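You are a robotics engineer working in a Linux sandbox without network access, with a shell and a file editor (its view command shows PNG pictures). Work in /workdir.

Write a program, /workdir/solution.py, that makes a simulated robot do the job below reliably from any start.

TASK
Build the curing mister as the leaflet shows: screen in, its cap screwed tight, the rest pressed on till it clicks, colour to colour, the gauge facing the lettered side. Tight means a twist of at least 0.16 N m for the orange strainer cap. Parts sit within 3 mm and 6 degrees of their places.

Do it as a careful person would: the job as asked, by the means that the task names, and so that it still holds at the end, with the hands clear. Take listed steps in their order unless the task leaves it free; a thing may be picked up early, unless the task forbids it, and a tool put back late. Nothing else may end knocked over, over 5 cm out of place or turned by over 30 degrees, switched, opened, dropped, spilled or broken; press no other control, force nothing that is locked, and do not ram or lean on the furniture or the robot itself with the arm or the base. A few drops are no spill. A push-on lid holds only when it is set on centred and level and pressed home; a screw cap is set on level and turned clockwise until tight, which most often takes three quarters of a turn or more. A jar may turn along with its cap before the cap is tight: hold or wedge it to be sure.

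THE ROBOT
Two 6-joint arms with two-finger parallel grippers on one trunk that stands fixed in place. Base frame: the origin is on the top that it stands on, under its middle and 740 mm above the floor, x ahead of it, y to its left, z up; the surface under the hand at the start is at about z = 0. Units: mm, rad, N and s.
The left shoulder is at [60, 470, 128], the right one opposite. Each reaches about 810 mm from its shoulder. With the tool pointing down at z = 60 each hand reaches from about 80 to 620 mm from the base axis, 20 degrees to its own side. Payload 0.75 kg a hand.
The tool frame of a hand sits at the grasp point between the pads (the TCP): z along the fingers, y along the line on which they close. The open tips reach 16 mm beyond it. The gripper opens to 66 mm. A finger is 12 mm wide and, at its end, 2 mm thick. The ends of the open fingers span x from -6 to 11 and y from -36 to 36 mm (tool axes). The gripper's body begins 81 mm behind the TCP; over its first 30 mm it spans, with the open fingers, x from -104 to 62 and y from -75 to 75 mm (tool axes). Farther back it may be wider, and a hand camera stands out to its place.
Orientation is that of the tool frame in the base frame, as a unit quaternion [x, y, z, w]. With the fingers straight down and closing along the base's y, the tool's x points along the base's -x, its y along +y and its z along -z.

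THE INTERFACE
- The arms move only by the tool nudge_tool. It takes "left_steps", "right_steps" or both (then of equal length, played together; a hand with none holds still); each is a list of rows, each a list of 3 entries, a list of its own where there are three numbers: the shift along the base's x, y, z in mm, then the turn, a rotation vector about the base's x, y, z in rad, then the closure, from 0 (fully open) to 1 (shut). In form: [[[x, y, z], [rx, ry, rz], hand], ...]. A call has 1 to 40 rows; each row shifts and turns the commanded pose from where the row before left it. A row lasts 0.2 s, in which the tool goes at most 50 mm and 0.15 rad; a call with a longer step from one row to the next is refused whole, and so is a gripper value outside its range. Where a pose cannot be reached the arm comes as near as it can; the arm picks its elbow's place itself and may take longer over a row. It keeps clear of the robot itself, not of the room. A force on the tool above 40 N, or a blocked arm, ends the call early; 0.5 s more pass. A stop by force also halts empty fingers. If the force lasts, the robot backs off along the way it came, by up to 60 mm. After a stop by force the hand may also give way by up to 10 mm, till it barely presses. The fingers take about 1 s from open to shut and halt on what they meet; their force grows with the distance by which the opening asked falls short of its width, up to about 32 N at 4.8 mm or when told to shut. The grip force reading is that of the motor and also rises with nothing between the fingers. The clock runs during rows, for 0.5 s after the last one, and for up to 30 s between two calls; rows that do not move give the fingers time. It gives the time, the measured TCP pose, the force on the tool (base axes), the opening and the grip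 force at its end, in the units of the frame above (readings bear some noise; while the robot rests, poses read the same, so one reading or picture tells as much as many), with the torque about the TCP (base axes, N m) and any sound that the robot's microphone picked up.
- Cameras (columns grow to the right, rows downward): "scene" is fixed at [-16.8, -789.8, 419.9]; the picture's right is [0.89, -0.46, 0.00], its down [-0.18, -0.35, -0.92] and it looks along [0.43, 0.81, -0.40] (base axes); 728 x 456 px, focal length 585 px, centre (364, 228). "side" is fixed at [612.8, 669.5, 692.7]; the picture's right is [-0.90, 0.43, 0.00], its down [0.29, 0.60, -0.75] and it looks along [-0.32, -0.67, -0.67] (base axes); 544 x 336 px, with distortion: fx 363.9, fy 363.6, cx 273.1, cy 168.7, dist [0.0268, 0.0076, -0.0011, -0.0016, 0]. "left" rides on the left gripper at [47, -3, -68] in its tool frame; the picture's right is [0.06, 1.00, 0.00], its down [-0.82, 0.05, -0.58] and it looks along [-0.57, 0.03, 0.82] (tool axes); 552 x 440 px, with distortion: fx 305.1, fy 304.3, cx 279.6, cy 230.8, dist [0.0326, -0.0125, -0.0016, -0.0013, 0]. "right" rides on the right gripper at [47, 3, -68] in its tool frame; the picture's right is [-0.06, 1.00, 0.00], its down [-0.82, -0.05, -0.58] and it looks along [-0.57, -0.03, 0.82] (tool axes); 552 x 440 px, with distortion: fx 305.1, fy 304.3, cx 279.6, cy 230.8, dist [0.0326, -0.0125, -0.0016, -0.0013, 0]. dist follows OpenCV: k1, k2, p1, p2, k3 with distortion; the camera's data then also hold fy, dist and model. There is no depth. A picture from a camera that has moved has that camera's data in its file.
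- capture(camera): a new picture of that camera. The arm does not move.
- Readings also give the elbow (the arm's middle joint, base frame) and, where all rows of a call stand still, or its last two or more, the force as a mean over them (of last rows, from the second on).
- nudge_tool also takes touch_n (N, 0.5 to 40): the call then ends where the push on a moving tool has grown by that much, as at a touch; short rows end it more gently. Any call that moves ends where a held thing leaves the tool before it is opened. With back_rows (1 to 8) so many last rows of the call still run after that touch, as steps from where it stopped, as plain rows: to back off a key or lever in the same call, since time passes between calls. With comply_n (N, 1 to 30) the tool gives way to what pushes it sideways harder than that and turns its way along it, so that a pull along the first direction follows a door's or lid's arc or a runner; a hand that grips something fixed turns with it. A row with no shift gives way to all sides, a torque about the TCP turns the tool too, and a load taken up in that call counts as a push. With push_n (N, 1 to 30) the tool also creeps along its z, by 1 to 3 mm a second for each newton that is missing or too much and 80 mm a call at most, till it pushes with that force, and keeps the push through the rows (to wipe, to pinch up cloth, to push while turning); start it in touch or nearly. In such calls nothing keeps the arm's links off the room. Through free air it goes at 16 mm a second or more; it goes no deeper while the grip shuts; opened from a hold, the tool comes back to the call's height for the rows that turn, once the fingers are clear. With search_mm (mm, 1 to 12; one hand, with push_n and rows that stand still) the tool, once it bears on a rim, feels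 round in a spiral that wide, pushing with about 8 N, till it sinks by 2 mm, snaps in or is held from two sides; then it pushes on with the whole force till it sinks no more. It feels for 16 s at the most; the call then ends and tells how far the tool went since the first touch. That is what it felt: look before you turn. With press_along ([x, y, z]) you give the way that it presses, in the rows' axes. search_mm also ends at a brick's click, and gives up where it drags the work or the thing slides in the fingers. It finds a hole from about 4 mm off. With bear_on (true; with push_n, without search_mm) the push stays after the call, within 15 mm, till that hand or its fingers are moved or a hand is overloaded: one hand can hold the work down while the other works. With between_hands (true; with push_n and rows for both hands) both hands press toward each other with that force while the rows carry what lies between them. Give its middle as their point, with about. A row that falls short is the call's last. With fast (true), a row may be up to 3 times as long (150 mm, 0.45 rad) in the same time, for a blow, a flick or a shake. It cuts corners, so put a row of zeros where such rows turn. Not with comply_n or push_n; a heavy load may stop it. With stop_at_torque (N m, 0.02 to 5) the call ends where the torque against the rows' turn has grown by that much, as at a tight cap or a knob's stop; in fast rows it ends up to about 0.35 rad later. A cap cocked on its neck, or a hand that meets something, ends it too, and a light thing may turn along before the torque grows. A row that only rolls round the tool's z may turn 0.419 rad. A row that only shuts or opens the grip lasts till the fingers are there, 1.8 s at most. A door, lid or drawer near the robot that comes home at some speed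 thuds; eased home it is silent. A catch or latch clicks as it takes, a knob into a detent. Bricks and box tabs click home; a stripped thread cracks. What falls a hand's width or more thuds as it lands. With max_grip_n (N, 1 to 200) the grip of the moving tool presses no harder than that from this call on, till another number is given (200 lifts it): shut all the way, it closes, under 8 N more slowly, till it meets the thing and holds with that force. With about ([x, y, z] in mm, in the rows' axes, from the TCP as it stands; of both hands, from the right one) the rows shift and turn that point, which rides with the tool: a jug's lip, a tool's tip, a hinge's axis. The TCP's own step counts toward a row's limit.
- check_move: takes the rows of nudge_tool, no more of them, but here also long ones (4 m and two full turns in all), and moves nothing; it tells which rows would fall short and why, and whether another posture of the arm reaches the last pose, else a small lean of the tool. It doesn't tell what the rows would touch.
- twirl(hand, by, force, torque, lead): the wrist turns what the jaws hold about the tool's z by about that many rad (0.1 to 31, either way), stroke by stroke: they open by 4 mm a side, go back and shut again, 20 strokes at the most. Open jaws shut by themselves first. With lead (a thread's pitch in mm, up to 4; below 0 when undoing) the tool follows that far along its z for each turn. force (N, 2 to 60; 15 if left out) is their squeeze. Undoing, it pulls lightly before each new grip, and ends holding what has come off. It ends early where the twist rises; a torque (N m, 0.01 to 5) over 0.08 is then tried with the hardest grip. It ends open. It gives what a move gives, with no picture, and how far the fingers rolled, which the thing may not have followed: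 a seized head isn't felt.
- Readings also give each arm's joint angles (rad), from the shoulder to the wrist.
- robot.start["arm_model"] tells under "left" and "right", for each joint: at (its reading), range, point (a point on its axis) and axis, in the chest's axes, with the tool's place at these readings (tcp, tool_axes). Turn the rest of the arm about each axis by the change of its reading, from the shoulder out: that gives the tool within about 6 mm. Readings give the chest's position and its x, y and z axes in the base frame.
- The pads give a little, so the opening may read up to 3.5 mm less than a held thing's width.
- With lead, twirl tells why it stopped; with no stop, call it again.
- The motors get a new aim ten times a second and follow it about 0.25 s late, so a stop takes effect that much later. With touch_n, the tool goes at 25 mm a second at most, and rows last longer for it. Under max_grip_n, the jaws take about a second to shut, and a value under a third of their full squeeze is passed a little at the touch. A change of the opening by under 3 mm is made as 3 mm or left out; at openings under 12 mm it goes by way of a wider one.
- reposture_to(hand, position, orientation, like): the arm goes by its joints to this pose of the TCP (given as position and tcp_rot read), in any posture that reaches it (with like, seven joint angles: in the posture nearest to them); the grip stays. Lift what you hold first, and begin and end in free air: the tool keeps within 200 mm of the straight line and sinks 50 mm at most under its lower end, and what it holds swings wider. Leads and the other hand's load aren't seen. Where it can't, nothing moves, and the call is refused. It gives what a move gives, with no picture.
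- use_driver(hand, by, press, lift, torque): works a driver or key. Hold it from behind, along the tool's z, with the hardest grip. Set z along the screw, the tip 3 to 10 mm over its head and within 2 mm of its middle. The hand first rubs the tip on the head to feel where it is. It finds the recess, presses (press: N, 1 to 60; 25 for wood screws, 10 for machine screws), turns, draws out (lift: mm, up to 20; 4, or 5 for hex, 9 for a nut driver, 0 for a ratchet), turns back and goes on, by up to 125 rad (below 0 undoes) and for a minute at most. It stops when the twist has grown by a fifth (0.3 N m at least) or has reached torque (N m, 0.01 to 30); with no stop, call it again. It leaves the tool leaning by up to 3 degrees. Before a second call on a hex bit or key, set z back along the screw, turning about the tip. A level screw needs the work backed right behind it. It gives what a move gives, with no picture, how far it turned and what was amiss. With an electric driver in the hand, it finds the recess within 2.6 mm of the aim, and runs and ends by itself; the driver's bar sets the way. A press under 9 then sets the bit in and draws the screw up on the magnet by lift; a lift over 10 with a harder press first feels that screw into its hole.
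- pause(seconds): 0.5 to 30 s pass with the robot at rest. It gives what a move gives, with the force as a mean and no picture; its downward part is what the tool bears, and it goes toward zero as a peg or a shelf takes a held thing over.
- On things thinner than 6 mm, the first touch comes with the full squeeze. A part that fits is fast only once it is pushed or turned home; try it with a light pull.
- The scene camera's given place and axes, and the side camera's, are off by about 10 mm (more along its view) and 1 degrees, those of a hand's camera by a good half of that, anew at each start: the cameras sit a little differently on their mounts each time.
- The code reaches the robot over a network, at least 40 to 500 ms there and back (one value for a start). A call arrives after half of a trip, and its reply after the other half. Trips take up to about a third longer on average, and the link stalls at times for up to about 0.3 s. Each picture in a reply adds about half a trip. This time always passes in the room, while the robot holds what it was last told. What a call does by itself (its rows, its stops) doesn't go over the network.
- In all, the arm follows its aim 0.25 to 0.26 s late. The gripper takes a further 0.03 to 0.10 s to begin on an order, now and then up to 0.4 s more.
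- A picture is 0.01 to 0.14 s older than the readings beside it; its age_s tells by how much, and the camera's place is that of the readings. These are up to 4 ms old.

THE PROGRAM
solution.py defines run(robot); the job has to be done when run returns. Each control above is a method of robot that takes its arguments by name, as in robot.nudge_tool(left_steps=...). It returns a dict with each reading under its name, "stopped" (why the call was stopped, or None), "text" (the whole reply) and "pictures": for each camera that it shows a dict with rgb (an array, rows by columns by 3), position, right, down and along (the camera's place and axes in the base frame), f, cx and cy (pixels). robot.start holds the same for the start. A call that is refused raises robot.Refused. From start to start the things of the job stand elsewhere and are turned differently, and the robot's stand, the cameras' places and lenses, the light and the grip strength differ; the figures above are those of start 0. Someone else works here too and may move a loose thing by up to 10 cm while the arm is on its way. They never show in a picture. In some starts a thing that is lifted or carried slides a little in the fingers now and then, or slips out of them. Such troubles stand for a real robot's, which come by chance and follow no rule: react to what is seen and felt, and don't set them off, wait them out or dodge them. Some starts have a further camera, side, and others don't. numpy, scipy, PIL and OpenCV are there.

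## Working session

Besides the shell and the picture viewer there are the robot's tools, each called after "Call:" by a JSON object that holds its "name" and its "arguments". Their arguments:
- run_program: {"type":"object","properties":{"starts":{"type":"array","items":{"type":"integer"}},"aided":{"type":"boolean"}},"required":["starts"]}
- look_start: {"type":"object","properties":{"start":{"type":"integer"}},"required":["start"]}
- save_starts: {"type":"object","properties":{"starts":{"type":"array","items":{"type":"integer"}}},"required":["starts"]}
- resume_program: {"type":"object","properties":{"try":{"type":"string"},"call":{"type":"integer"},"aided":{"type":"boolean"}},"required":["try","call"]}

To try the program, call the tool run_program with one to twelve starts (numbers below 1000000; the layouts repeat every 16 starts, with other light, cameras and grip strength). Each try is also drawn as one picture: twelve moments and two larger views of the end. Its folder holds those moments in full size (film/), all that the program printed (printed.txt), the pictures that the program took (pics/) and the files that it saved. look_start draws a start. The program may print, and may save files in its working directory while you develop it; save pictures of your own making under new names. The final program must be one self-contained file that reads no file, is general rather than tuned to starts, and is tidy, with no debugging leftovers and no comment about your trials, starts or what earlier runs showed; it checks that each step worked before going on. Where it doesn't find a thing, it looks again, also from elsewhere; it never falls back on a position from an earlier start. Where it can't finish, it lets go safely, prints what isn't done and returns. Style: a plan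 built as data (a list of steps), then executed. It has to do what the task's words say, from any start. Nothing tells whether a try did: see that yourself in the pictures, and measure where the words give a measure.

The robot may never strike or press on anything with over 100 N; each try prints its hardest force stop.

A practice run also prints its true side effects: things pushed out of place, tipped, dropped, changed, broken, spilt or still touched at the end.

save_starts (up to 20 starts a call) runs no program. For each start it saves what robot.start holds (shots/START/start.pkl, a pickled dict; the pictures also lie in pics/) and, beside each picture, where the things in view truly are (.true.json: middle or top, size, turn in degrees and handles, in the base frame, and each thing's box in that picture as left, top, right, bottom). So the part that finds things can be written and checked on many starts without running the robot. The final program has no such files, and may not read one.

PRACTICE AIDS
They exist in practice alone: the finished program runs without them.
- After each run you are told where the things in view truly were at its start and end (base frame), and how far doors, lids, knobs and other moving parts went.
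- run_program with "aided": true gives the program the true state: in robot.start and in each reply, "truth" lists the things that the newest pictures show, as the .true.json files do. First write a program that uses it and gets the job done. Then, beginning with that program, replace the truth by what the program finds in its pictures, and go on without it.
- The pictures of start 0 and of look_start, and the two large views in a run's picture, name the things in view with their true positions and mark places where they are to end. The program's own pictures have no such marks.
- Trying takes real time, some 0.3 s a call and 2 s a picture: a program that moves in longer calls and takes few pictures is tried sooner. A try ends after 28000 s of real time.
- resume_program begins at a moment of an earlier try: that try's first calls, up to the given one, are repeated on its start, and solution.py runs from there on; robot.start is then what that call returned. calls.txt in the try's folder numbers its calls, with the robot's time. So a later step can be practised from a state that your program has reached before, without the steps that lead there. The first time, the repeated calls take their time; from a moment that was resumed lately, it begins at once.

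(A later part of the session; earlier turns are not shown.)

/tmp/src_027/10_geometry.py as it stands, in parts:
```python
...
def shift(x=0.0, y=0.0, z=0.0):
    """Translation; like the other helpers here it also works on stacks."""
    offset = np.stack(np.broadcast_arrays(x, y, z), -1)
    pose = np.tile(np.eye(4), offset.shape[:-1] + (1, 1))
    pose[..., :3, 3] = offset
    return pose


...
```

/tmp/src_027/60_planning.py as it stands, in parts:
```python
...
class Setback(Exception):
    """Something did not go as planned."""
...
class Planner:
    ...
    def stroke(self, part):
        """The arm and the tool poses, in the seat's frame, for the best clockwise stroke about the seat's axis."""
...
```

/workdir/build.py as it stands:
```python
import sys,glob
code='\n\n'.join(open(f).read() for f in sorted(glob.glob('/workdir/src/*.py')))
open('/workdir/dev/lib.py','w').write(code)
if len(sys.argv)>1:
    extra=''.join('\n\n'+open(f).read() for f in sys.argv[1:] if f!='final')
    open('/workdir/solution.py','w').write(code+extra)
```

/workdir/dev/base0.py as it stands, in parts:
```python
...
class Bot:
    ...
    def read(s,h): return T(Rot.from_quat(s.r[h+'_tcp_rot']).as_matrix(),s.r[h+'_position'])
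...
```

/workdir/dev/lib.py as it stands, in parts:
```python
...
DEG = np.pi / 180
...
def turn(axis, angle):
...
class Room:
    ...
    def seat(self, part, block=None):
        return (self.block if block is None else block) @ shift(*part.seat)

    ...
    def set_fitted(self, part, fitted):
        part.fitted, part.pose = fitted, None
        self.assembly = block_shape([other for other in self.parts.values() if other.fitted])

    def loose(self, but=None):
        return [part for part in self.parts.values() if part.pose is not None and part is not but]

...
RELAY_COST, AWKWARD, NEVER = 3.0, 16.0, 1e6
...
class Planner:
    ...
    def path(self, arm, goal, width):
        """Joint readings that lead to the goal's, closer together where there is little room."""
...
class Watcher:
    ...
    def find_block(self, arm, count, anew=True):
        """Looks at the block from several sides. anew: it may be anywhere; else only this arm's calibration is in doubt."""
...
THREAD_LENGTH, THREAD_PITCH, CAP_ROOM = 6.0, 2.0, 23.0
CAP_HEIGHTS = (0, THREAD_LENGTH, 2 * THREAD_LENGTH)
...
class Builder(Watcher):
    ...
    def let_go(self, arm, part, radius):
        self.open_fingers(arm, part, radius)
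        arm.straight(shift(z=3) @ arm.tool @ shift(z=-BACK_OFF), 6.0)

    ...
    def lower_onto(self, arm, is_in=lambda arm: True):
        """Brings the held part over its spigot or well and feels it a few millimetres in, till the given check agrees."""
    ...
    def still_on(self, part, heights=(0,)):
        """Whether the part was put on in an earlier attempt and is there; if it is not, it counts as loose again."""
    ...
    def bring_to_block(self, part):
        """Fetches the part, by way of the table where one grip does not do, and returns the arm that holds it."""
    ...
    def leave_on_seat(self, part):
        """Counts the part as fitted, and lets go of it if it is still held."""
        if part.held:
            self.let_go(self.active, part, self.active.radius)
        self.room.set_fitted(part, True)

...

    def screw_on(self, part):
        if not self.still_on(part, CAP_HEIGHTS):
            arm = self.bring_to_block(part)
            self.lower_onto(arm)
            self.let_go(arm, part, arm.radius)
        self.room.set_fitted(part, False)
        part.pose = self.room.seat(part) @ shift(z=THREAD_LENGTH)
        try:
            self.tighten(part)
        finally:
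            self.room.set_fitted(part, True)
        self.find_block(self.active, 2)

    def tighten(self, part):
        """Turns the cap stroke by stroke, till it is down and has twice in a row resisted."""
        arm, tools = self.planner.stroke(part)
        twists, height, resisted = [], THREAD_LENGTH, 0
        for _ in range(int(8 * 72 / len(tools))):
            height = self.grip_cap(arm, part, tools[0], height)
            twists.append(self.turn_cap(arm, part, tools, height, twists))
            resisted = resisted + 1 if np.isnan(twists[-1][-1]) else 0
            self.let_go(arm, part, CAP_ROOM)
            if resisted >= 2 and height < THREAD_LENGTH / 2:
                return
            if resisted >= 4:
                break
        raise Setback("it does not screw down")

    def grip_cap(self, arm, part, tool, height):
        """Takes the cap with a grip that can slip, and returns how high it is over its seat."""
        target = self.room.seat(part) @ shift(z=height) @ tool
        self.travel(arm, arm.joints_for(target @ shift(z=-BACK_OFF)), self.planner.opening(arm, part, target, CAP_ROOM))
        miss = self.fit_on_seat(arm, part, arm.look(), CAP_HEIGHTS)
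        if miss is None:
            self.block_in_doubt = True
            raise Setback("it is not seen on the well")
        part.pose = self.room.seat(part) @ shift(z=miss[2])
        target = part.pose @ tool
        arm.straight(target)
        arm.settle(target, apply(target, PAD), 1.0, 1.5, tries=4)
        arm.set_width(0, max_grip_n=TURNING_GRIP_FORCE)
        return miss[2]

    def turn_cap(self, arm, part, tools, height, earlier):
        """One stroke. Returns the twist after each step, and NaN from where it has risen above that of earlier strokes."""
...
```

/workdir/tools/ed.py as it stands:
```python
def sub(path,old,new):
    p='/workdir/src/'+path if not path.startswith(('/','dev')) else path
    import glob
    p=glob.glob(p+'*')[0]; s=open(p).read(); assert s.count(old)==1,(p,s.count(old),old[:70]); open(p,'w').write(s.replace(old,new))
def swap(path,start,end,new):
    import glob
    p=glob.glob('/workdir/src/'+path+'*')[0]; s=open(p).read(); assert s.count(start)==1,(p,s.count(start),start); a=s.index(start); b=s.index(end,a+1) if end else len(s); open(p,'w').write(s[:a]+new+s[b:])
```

```bash
cd /workdir && cat > /tmp/e2.py <<'EOF'
exec(open('/workdir/tools/ed.py').read())
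swap('80','    def screw_on(self, part):','    def grip_cap(','''    def screw_on(self, part):
        if not self.still_on(part, CAP_HEIGHTS):
            arm = self.bring_to_block(part)
            self.lower_onto(arm)
            self.leave_on_seat(part)
        self.tighten(part)

    def tighten(self, part):
        """Turns the cap stroke by stroke, till it is down and has twice in a row resisted or long slipped in the pads."""
        with self.room.apart(part, THREAD_LENGTH):
            arm, tools = self.planner.stroke(part)
        twists, height, resisted, turns_when_down = [], THREAD_LENGTH, 0, 0.0
        for _ in range(int(8 * SPINS / len(tools))):
            with self.room.apart(part, height):
                height = self.grip_cap(arm, part, tools[0], height)
                twists.append(self.turn_cap(arm, part, tools, height, twists))
                self.let_go(arm, part, CAP_ROOM)
            resisted = resisted + 1 if np.isnan(twists[-1][-1]) else 0
            turns_when_down += len(tools) / SPINS * (height < THREAD_PITCH / 2 and not resisted)
            if resisted:
                self.find_block(arm, 2)
            if (resisted >= 2 and height < THREAD_LENGTH / 2) or turns_when_down > 1.5:
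                return
            if resisted >= 4:
                break
        raise Setback("it does not screw down")

''')
sub('38','''    def loose(self, but=None):''','''    @contextmanager
    def apart(self, part, height):
        """Treats a part on the block as a thing of its own for a while, this high over its seat."""
        self.set_fitted(part, False)
        part.pose = self.seat(part) @ shift(z=height)
        try:
            yield
        finally:
            self.set_fitted(part, True)

    def loose(self, but=None):''')
EOF
python3 /tmp/e2.py; cat src/10_geometry.py | head -30; cat src/60_planning.py
```

```text
"""Builds the curing mister with two arms, guided by the hand cameras.

Poses are 4x4 matrices (mm, base frame). A part's own frame has its origin in the mouth of its
socket and z along its axis, pointing up once it is fitted.
"""
from contextlib import suppress
from dataclasses import dataclass
from functools import cached_property

import cv2
import numpy as np
from scipy.sparse.csgraph import dijkstra
from scipy.spatial import ConvexHull
from scipy.spatial.transform import Rotation

DEG = np.pi / 180
X, Y, Z = 0, 1, 2
RANDOM = np.random.default_rng(1)


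# ---------------------------------------------------------------- geometry

def shift(x=0.0, y=0.0, z=0.0):
    """Translation; like the other helpers here it also works on stacks."""
    offset = np.stack(np.broadcast_arrays(x, y, z), -1)
    pose = np.tile(np.eye(4), offset.shape[:-1] + (1, 1))
    pose[..., :3, 3] = offset
    return pose


# ---------------------------------------------------------------- planning

LEANS = np.array([0, 12, 24, 34, 44, 54, 64, 78, 95, 112, 126, 140]) * DEG
LEANS_FROM_SOCKET = np.array([158, 178]) * DEG
FINGER_PLAYS = np.array([7.0, 5.5, 4.0])
BACK_OFF, LIFT = 38.0, 32.0
RELAY_COST, AWKWARD, NEVER = 3.0, 16.0, 1e6


class Setback(Exception):
    """Something did not go as planned."""


@dataclass
class Leg:
    """One pick and place. grip: the tool's pose in the part's frame, once that is turned by spin; spot: None for its seat."""
    arm: Arm
    spin: np.ndarray
    grip: np.ndarray
    radius: float
    spot: np.ndarray
    cost: float


class Grips:
    """The tool's poses in the part's frame for its holds, at all leans that clear it; leaning forward puts the camera below."""

    def __init__(self, part, makeshift=False):
        leans = np.r_[LEANS, LEANS_FROM_SOCKET] if part.stands_on_head or part.bore else LEANS
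        rows, tools, leans = [], [], np.unique(np.r_[leans, -leans])
        for hold in part.holds:
            if makeshift or not hold.makeshift:
                poses = shift(z=hold.height) @ turn(Z, hold.spin * DEG) @ turn(X, hold.slant * DEG) @ turn(Y, np.pi - leans) @ shift(*-PAD)
                fingers, body = (clearance(cylinders(part.shape, np.eye(4)), apply(poses, spheres[:, :3]), spheres[:, 3])
                                 for spheres in gripper_spheres(2 * hold.radius))
                fits = (fingers > -1) & (body > 2)
                rows += [(hold.radius, lean, hold.makeshift) for lean in leans[fits]]
                tools += list(poses[fits])
        self.tools, (self.radii, self.leans, self.makeshift) = np.array(tools), np.array(rows).T

    def __len__(self):
        return len(self.tools)


def spun(part, poses, count=24):
    """Each pose, or stack of poses, turned about the part's axis in all ways that make no difference."""
    if not part.round:
        return poses[..., None, :, :]
    level = np.arctan2(poses[..., 2, 1], poses[..., 2, 0]) * (abs(poses[..., 2, 2]) < 0.8)
    return poses[..., None, :, :] @ turn(Z, level[..., None] + np.arange(count) * 2 * np.pi / count)


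def posture_cost(joints, margin=0.0):
    """Grows as the elbow nears its stretch and the wrist its ends."""
    near_end = np.maximum(0.15 - np.minimum(joints - JOINT_LOW, JOINT_HIGH - joints), 0) / 0.15
    cost = (np.maximum(0.95 - joints[..., 2], 0) / 0.2) ** 2 + (near_end[..., 3:] ** 2).sum(-1) + 0.1 * joints[..., 3] ** 2
    return np.where(within_limits(joints, margin), cost, NEVER)


def lean_cost(part, leans):
    """At the seat a leaning hand presses badly, and its camera may see the part end on or miss the block."""
    end_on = np.exp(-((leans + 28 * DEG) / (25 * DEG)) ** 2) + 2 * part.hides_foot * (leans < -20 * DEG)
    return (leans / (42 * DEG)) ** 2 * (1 + part.seat[2] / 100) + 2 * end_on + 2.5 * (leans > 50 * DEG)


class Planner:
    """Chooses paths, viewpoints and grips that keep clear of the room."""

    def __init__(self, room, arms):
        self.room, self.arms = room, arms

    def clearance(self, arm, joints, width, but=None, enough=20.0, loaded=False):
        """Distance of hand and forearm from all things; the fingertips may come close to the floor."""
        spheres = np.vstack(gripper_spheres(width) + ((shape_spheres(arm.held.shape, arm.grasp),) if loaded else ()))
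        elbow, wrist, _ = links(arm.side, joints)
        forearm = np.linspace(elbow[:, :3, 3], wrist[:, :3, 3], 6, axis=1)[:, 2:]
        centres = np.concatenate([apply(arm.tool_at(joints), spheres[:, :3]), forearm], 1)
        radii = np.r_[spheres[:, 3], [42] * 4]
        return np.min([clearance(self.room.floors(), centres, radii, enough) + 3.5,
                       clearance(self.room.things(but), centres, radii, enough), 0.6 * foot_room(arm.side, joints)], axis=0)

    def waypoints(self, arm, ends, width):
        """Joint readings that a way between the ends may pass through: the ends, retreats from them, and detours."""
        found = []
        for end in ends:
            found += [arm.joints_for(shift(z=up) @ arm.tool_at(end) @ shift(z=-back))
                      for up, back in ((25, 0), (50, 0), (0, 60), (50, 50), (110, 0), (30, 130), (110, 70), (180, 40))]
            found += [end + [0, -up, fold, 0, 0, 0] for up, fold in ((0.15, 0.1), (0.35, 0.25), (0.6, 0.5))]
        detours = ends[0] + (ends[1] - ends[0]) * RANDOM.uniform(-0.2, 1.2, (400, 6)).clip(0, 1)
        detours += RANDOM.normal([0, -0.2, 0, 0, 0, 0], 0.4, detours.shape) * RANDOM.random((400, 1))
        detours = detours[within_limits(detours)]
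        detours = detours[self.clearance(arm, detours, width, enough=30.0, loaded=arm.held is not None) > 28]
        return np.vstack([ends, np.array(found)[within_limits(np.array(found), -0.03)], detours[:120]])

    def path(self, arm, goal, width):
        """Joint readings that lead to the goal's, closer together where there is little room."""
        def line(start, end):
            count = int(max(norm(between(arm.tool_at(start), arm.tool_at(end))[:3]) / 14, abs(end - start).max() / 0.05)) + 2
            joints = np.linspace(start, end, count)
            return joints, self.clearance(arm, joints, width, enough=60.0, loaded=arm.held is not None)

        def toll(joints, room):
            away = norm(arm.tool_at(joints)[:, None, :3, 3] - arm.tool_at(ends)[:, :3, 3])
            wanted, needed = (np.minimum((spares - play + slope * away).min(1), most)
                              for play, slope, most in ((2, 0.2, 28), (4, 0.08, 12)))
            return np.inf if (room < needed).any() else 0.4 * max((wanted - room).max(), 0)

        ends = np.array([arm.joints, goal])
        spares, nodes, lines = np.minimum(line(*ends)[1][[0, -1]], 15), self.waypoints(arm, ends, width), {}
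        lengths = norm((nodes[:, None] - nodes) * [2, 2, 1.5, 0.5, 0.7, 0.3]) + 0.1
        unchecked, route = np.ones(lengths.shape), []
        while not route or not all(edge in lines for edge in route):
            before, node, route = dijkstra(lengths + 0.01 * len(lines) * unchecked, indices=0, return_predecessors=True)[1], 1, []
            if before[1] < 0 or len(lines) > 600:
                raise Setback("no clear way")
            while node:
                route, node = [(before[node], node)] + route, before[node]
            for edge in route:
                if edge not in lines:
                    lines[edge], unchecked[edge] = line(*nodes[list(edge)]), 0
                    lengths[edge] += (extra := toll(*lines[edge]))
                    if extra:
                        route = []
                        break
        path = []
        for joints, room in (lines[edge] for edge in route):
            steps = norm(np.diff(arm.tool_at(joints)[:, :3, 3], axis=0)) / np.clip(0.7 * room[1:], 8, 40)
            rows = np.r_[0, np.cumsum(np.maximum(steps, abs(np.diff(joints, axis=0)).max(1) / 0.12))]
            shares = np.interp(np.linspace(0, rows[-1], int(rows[-1] + 1.99))[1:], rows, np.linspace(0, 1, len(rows)))
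            path += [joints[0] + (joints[-1] - joints[0]) * share for share in shares]
        return path or [goal]

    def hidden(self, lines, but=None):
        """For lines of sight, each given as points, whether they graze something."""
        return clearance(self.room.things(but), lines, np.zeros(lines.shape[1]), 12.0) < 12

    def viewpoint(self, arm, target, distance, elevation, earlier=(), but=None):
        """Joint readings from which the camera sees the target, from another side than in the earlier views."""
        count = 4000
        rise, away = np.minimum(elevation + RANDOM.normal(0, 12, count), 88), distance * RANDOM.uniform(0.95, 1.9, count) ** 1.3
        bearing, roll = RANDOM.uniform(-np.pi, np.pi, (2, count))
        cameras = (shift(*target) @ turn(Z, bearing) @ turn(Y, (90 + rise) * DEG) @ turn(Z, roll)
                   @ turn(X, -8 * DEG))
        ways = rotate(cameras, np.array([[0, -np.sin(8 * DEG), np.cos(8 * DEG)]]))[:, 0]
        cameras[:, :3, 3] -= ways * away[:, None]
        joints = arm.joints_for(cameras @ inv(arm.mount))
        costs = (posture_cost(joints) + 0.7 * norm((joints - arm.joints) * [1, 1, 1, 0.7, 0.7, 0.6])
                 + ((rise - elevation) / 14) ** 2 + 5 * (away / distance - 1))
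        for view in earlier:
            costs += 3 * np.exp(-(norm(ways - unit(target - view.camera[:3, 3])) / 0.6) ** 2)
        best = np.argsort(costs)[:250]
        room = self.clearance(arm, joints[best], OPEN_WIDTH, enough=30.0, loaded=arm.held is not None)
        sight = target - ways[best, None] * np.linspace(30, distance, 16)[:, None]
        hidden = self.hidden(sight, but)
        costs = costs[best] + 3 * hidden + (30 - room) / 5 + NEVER * (room < 18)
        if costs.min() >= NEVER:
            raise Setback("no place to look from")
        return joints[best[costs.argmin()]]

    def opening(self, arm, part, tool, radius):
        """The widest opening around the part that does not bring the fingers too near to other things."""
        widths, joints = np.minimum(2 * (radius + FINGER_PLAYS), OPEN_WIDTH), arm.joints_for(np.array([tool, tool @ shift(z=-BACK_OFF / 2)]))
        return max(widths, key=lambda width: self.clearance(arm, joints, width, part, 4.0).min() + 0.1 * width)

    def grip_costs(self, arm, part, tools, radius, rise, lenient=False):
        """Cost of holding the part with each tool pose, coming in along the fingers and rising with it.

        lenient: for a grip that is already planned, the margins may be used up.
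        """
        flat, costs = tools.reshape(-1, 4, 4), np.full(tools[..., 0, 0].size, NEVER)
        needed, margin = (-0.7, -0.06) if lenient else (2.0, 0.0)
        rows = np.nonzero((flat[:, 2, 2] < -0.35 - 2 * margin) & (abs(flat[:, 2, 1]) < 0.25))[0]
        costs[rows], least, opened = 0, np.full(len(costs), 15.0), 2 * (radius + FINGER_PLAYS[-1])
        for up, back, width in ((0, 0, opened), (0, BACK_OFF, opened), (rise, 0, 2 * radius)):
            joints = arm.joints_for(shift(z=up) @ flat[rows] @ shift(z=-back))
            failures = sum(6 * np.exp(-(norm(joints - failed) / 0.3) ** 2) for failed in arm.failed_postures)
            costs[rows] = np.maximum(costs[rows], posture_cost(joints, margin) + failures)
            joints, rows = joints[costs[rows] < NEVER], rows[costs[rows] < NEVER]
            if len(rows):
                least[rows] = np.minimum(least[rows], self.clearance(arm, joints, width, part, 15.0))
                rows = rows[least[rows] > needed]
        costs += np.where(least > needed, (6 / np.maximum(least, 2)) ** 2, NEVER) + (flat[:, 2, 1] / 0.15) ** 2
        costs += 10 * np.maximum(2 - least, 0)
        return costs.reshape(tools.shape[:-2])

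    def cost_table(self, part, grips, poses, rise):
        """Costs by pose, arm and grip, and spin, for a stack of spun poses."""
        costs = np.zeros((len(poses), len(self.arms), len(grips), poses.shape[1]))
        for index, arm in enumerate(self.arms):
            for radius in np.unique(grips.radii):
                same = grips.radii == radius
                costs[:, index, same] = self.grip_costs(arm, part, poses[:, None] @ grips.tools[same, None], radius, rise)
        return costs.reshape(len(poses), -1, poses.shape[1])

    def free_spots(self, part, count=36):
        """Places on the table to set the part down, spread out around the block."""
        room, reach = self.room, part.length / 2
        points = np.c_[RANDOM.uniform([100, -350], [520, 400], (1500, 2)), np.zeros(1500)]
        points[:, 2] = room.ground(points)
        spare = distances(np.array(room.things()), points + [0, 0, 10]).min(1) - reach
        points = points[room.in_work_area(points) & (spare > 25) & (abs(room.beyond_board(points)) > reach + 12)]
        spots = []
        for point in sorted(points, key=lambda point: abs(point[1]) + RANDOM.uniform(0, 100)):
            if len(spots) < count and all(norm(point - spot) > 35 + 0.12 * abs(point[1]) for spot in spots):
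                spots.append(point)
        return np.array(spots).reshape(-1, 3)

    def placements(self, part):
        """Stacks of spun poses in which the part can be set down, standing and lying, with what each costs."""
        spots = self.free_spots(part)
        places = shift(*spots.T)[:, None] @ turn(Z, np.arange(8) * 45 * DEG + RANDOM.uniform(0, 1, (len(spots), 1)))
        lying = (places @ turn(Y, part.lying) @ shift(z=-part.length / 2)).reshape(-1, 4, 4)
        if part.round:
            standing, lying = spun(part, places[:, 0], 12), spun(part, lying, 2)
        else:
            standing, lying = places.reshape(-1, 1, 4, 4), (lying[::3, None] @ turn(Z, np.array([90, -90]) * DEG)).reshape(-1, 1, 4, 4)
        lying = shift(z=-self.room.gap(part, lying[:, 0]))[:, None] @ lying
        stacks = [(standing, (part.length / part.holds[0].radius / 6) ** 2), (lying, 0.7)]
        return stacks + [(turned_over(part, standing), 1.0)] * bool(part.stands_on_head or part.bore)

    def first_leg(self, part, grips, aside):
        """The first leg of the cheapest way to the seat, by up to two stops on the table; aside: by at least one."""
        poses = spun(part, np.array([part.pose] + [turned_over(part, part.pose)] * part.reversible))
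        picks = self.cost_table(part, grips, poses, LIFT)
        first = picks.min((0, 2)) + np.tile(grips.makeshift, len(self.arms))
        last = self.cost_table(part, grips, spun(part, self.room.seat(part)[None]), part.entry + LIFT).min((0, 2))
        last += np.tile(lean_cost(part, grips.leans) + NEVER * grips.makeshift, len(self.arms))
        onward, stops = np.minimum(last, 10) if aside else last.copy(), [None] * len(last)
        if first.min() < NEVER and (aside or (first + last).min() > min(first.min() + last.min() + RELAY_COST, NEVER)):
            stacks = self.placements(part)
            tables = [self.cost_table(part, grips, stack, LIFT) for stack, _ in stacks]
            holds, spins = np.vstack([table.min(2) for table in tables]), np.vstack([table.argmin(2) for table in tables])
            places = [(spun_poses, cost) for stack, cost in stacks for spun_poses in stack]
            for must_stop in (False, aside):
                by_place = holds + ((holds + onward).min(1) + [cost for _, cost in places] + RELAY_COST)[:, None]
                for grip in np.nonzero((by_place.min(0) < onward) | must_stop)[0]:
                    place = by_place[:, grip].argmin()
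                    onward[grip], stops[grip] = by_place[place, grip], places[place][0][spins[place, grip]]
        best = (first + onward).argmin()
        pose = poses[np.unravel_index(picks[:, best].argmin(), picks[:, best].shape)]
        return Leg(self.arms[best // len(grips)], inv(part.pose) @ pose, grips.tools[best % len(grips)],
                   grips.radii[best % len(grips)], stops[best], first[best] + onward[best])

    def route(self, part, aside=False):
        """The next leg for the part, by a makeshift hold if need be; None if it cannot be taken."""
        leg = self.first_leg(part, Grips(part), aside)
        if leg.cost > AWKWARD:
            leg = min(leg, self.first_leg(part, Grips(part, makeshift=True), aside), key=lambda leg: leg.cost)
        return leg if leg.cost < NEVER else None

    def in_the_way(self, part):
        """Loose parts without which there would be a route for the part, the decisive one first."""
        places, poses = np.array([part.middle(), self.room.seat(part)[:3, 3]]), {}
        try:
            for other in sorted(self.room.loose(part), key=lambda other: norm(other.middle() - places).min() - other.length / 2)[:4]:
                poses[other], other.pose = other.pose, shift(z=-1000)
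                if self.route(part):
                    return list(poses)[::-1]
            return []
        finally:
            for other, pose in poses.items():
                other.pose = pose

    def best_spin(self, arm, radius, pose, rise):
        """The pose turned about the held part's axis in the way that suits the arm, and its camera's view, best."""
        poses = spun(arm.held, pose, 48)
        tools, over = poses @ inv(arm.grasp), np.array([0, 0, rise - LIFT + 7])
        sight = pose[:3, 3] + over + ((tools @ arm.mount)[:, None, :3, 3] - pose[:3, 3]) * np.linspace(0.35, 1, 8)[:, None]
        costs = self.grip_costs(arm, arm.held, tools, radius, rise, lenient=True) + 3 * self.hidden(sight)
        if costs.min() >= NEVER:
            raise Setback("the grip does not suit the place")
        return poses[costs.argmin()]

    def stroke(self, part):
        """The arm and the tool poses, in the seat's frame, for the best clockwise stroke about the seat's axis."""
        grips, spins = Grips(part), turn(Z, -np.arange(72) * 5 * DEG)
        costs = self.cost_table(part, grips, (self.room.seat(part) @ spins)[None], 8.0)[0]
        best = 0, None, None
        for index, row in enumerate(np.tile(costs, 2)):
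            ease = np.exp(-(grips.leans[index % len(grips)] / (30 * DEG)) ** 2)
            for first in range(72):
                run = np.cumprod(row[first:first + 37] < 3.5).sum()
                value = ease * (1 / (1 + row[first:first + run])).sum()
                if run > 4 and value > best[0]:
                    best = value, self.arms[index // len(grips)], np.roll(spins, -first, 0)[:run] @ grips.tools[index % len(grips)]
        if not best[0]:
            raise Setback("no room to turn it")
        return best[1:]
```

```bash
cd /workdir && cat > /tmp/e3.py <<'EOF'
exec(open('/workdir/tools/ed.py').read())
sub('10','from contextlib import suppress','from contextlib import contextmanager, suppress')
sub('60','RELAY_COST, AWKWARD, NEVER = 3.0, 16.0, 1e6\n','RELAY_COST, AWKWARD, NEVER = 3.0, 16.0, 1e6\nPOSES_PER_TURN = 72\n')
sub('60','turn(Z, -np.arange(72) * 5 * DEG)','turn(Z, -np.arange(POSES_PER_TURN) * 2 * np.pi / POSES_PER_TURN)')
sub('60','for first in range(72):','for first in range(POSES_PER_TURN):')
sub('60','row[first:first + 37]','row[first:first + POSES_PER_TURN // 2 + 1]')
sub('80','int(8 * SPINS / len(tools))','int(8 * POSES_PER_TURN / len(tools))')
sub('80','len(tools) / SPINS *','len(tools) / POSES_PER_TURN *')
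EOF
python3 /tmp/e3.py && python3 build.py && cd dev && time python3 t_inspect.py 027 2>&1 | tail
```

```text
177 cases; mean merit 0.901; time 0.58
real	1m47.284s
user	1m49.102s
sys	0m0.633s
```

```bash
cd /workdir && python3 build.py dev/spy.py && cd /tmp && python3 -c "import sys; sys.path.insert(0,'/workdir'); import solution" && cp -r /workdir/src /tmp/src_028
```

```text
(no output)
```

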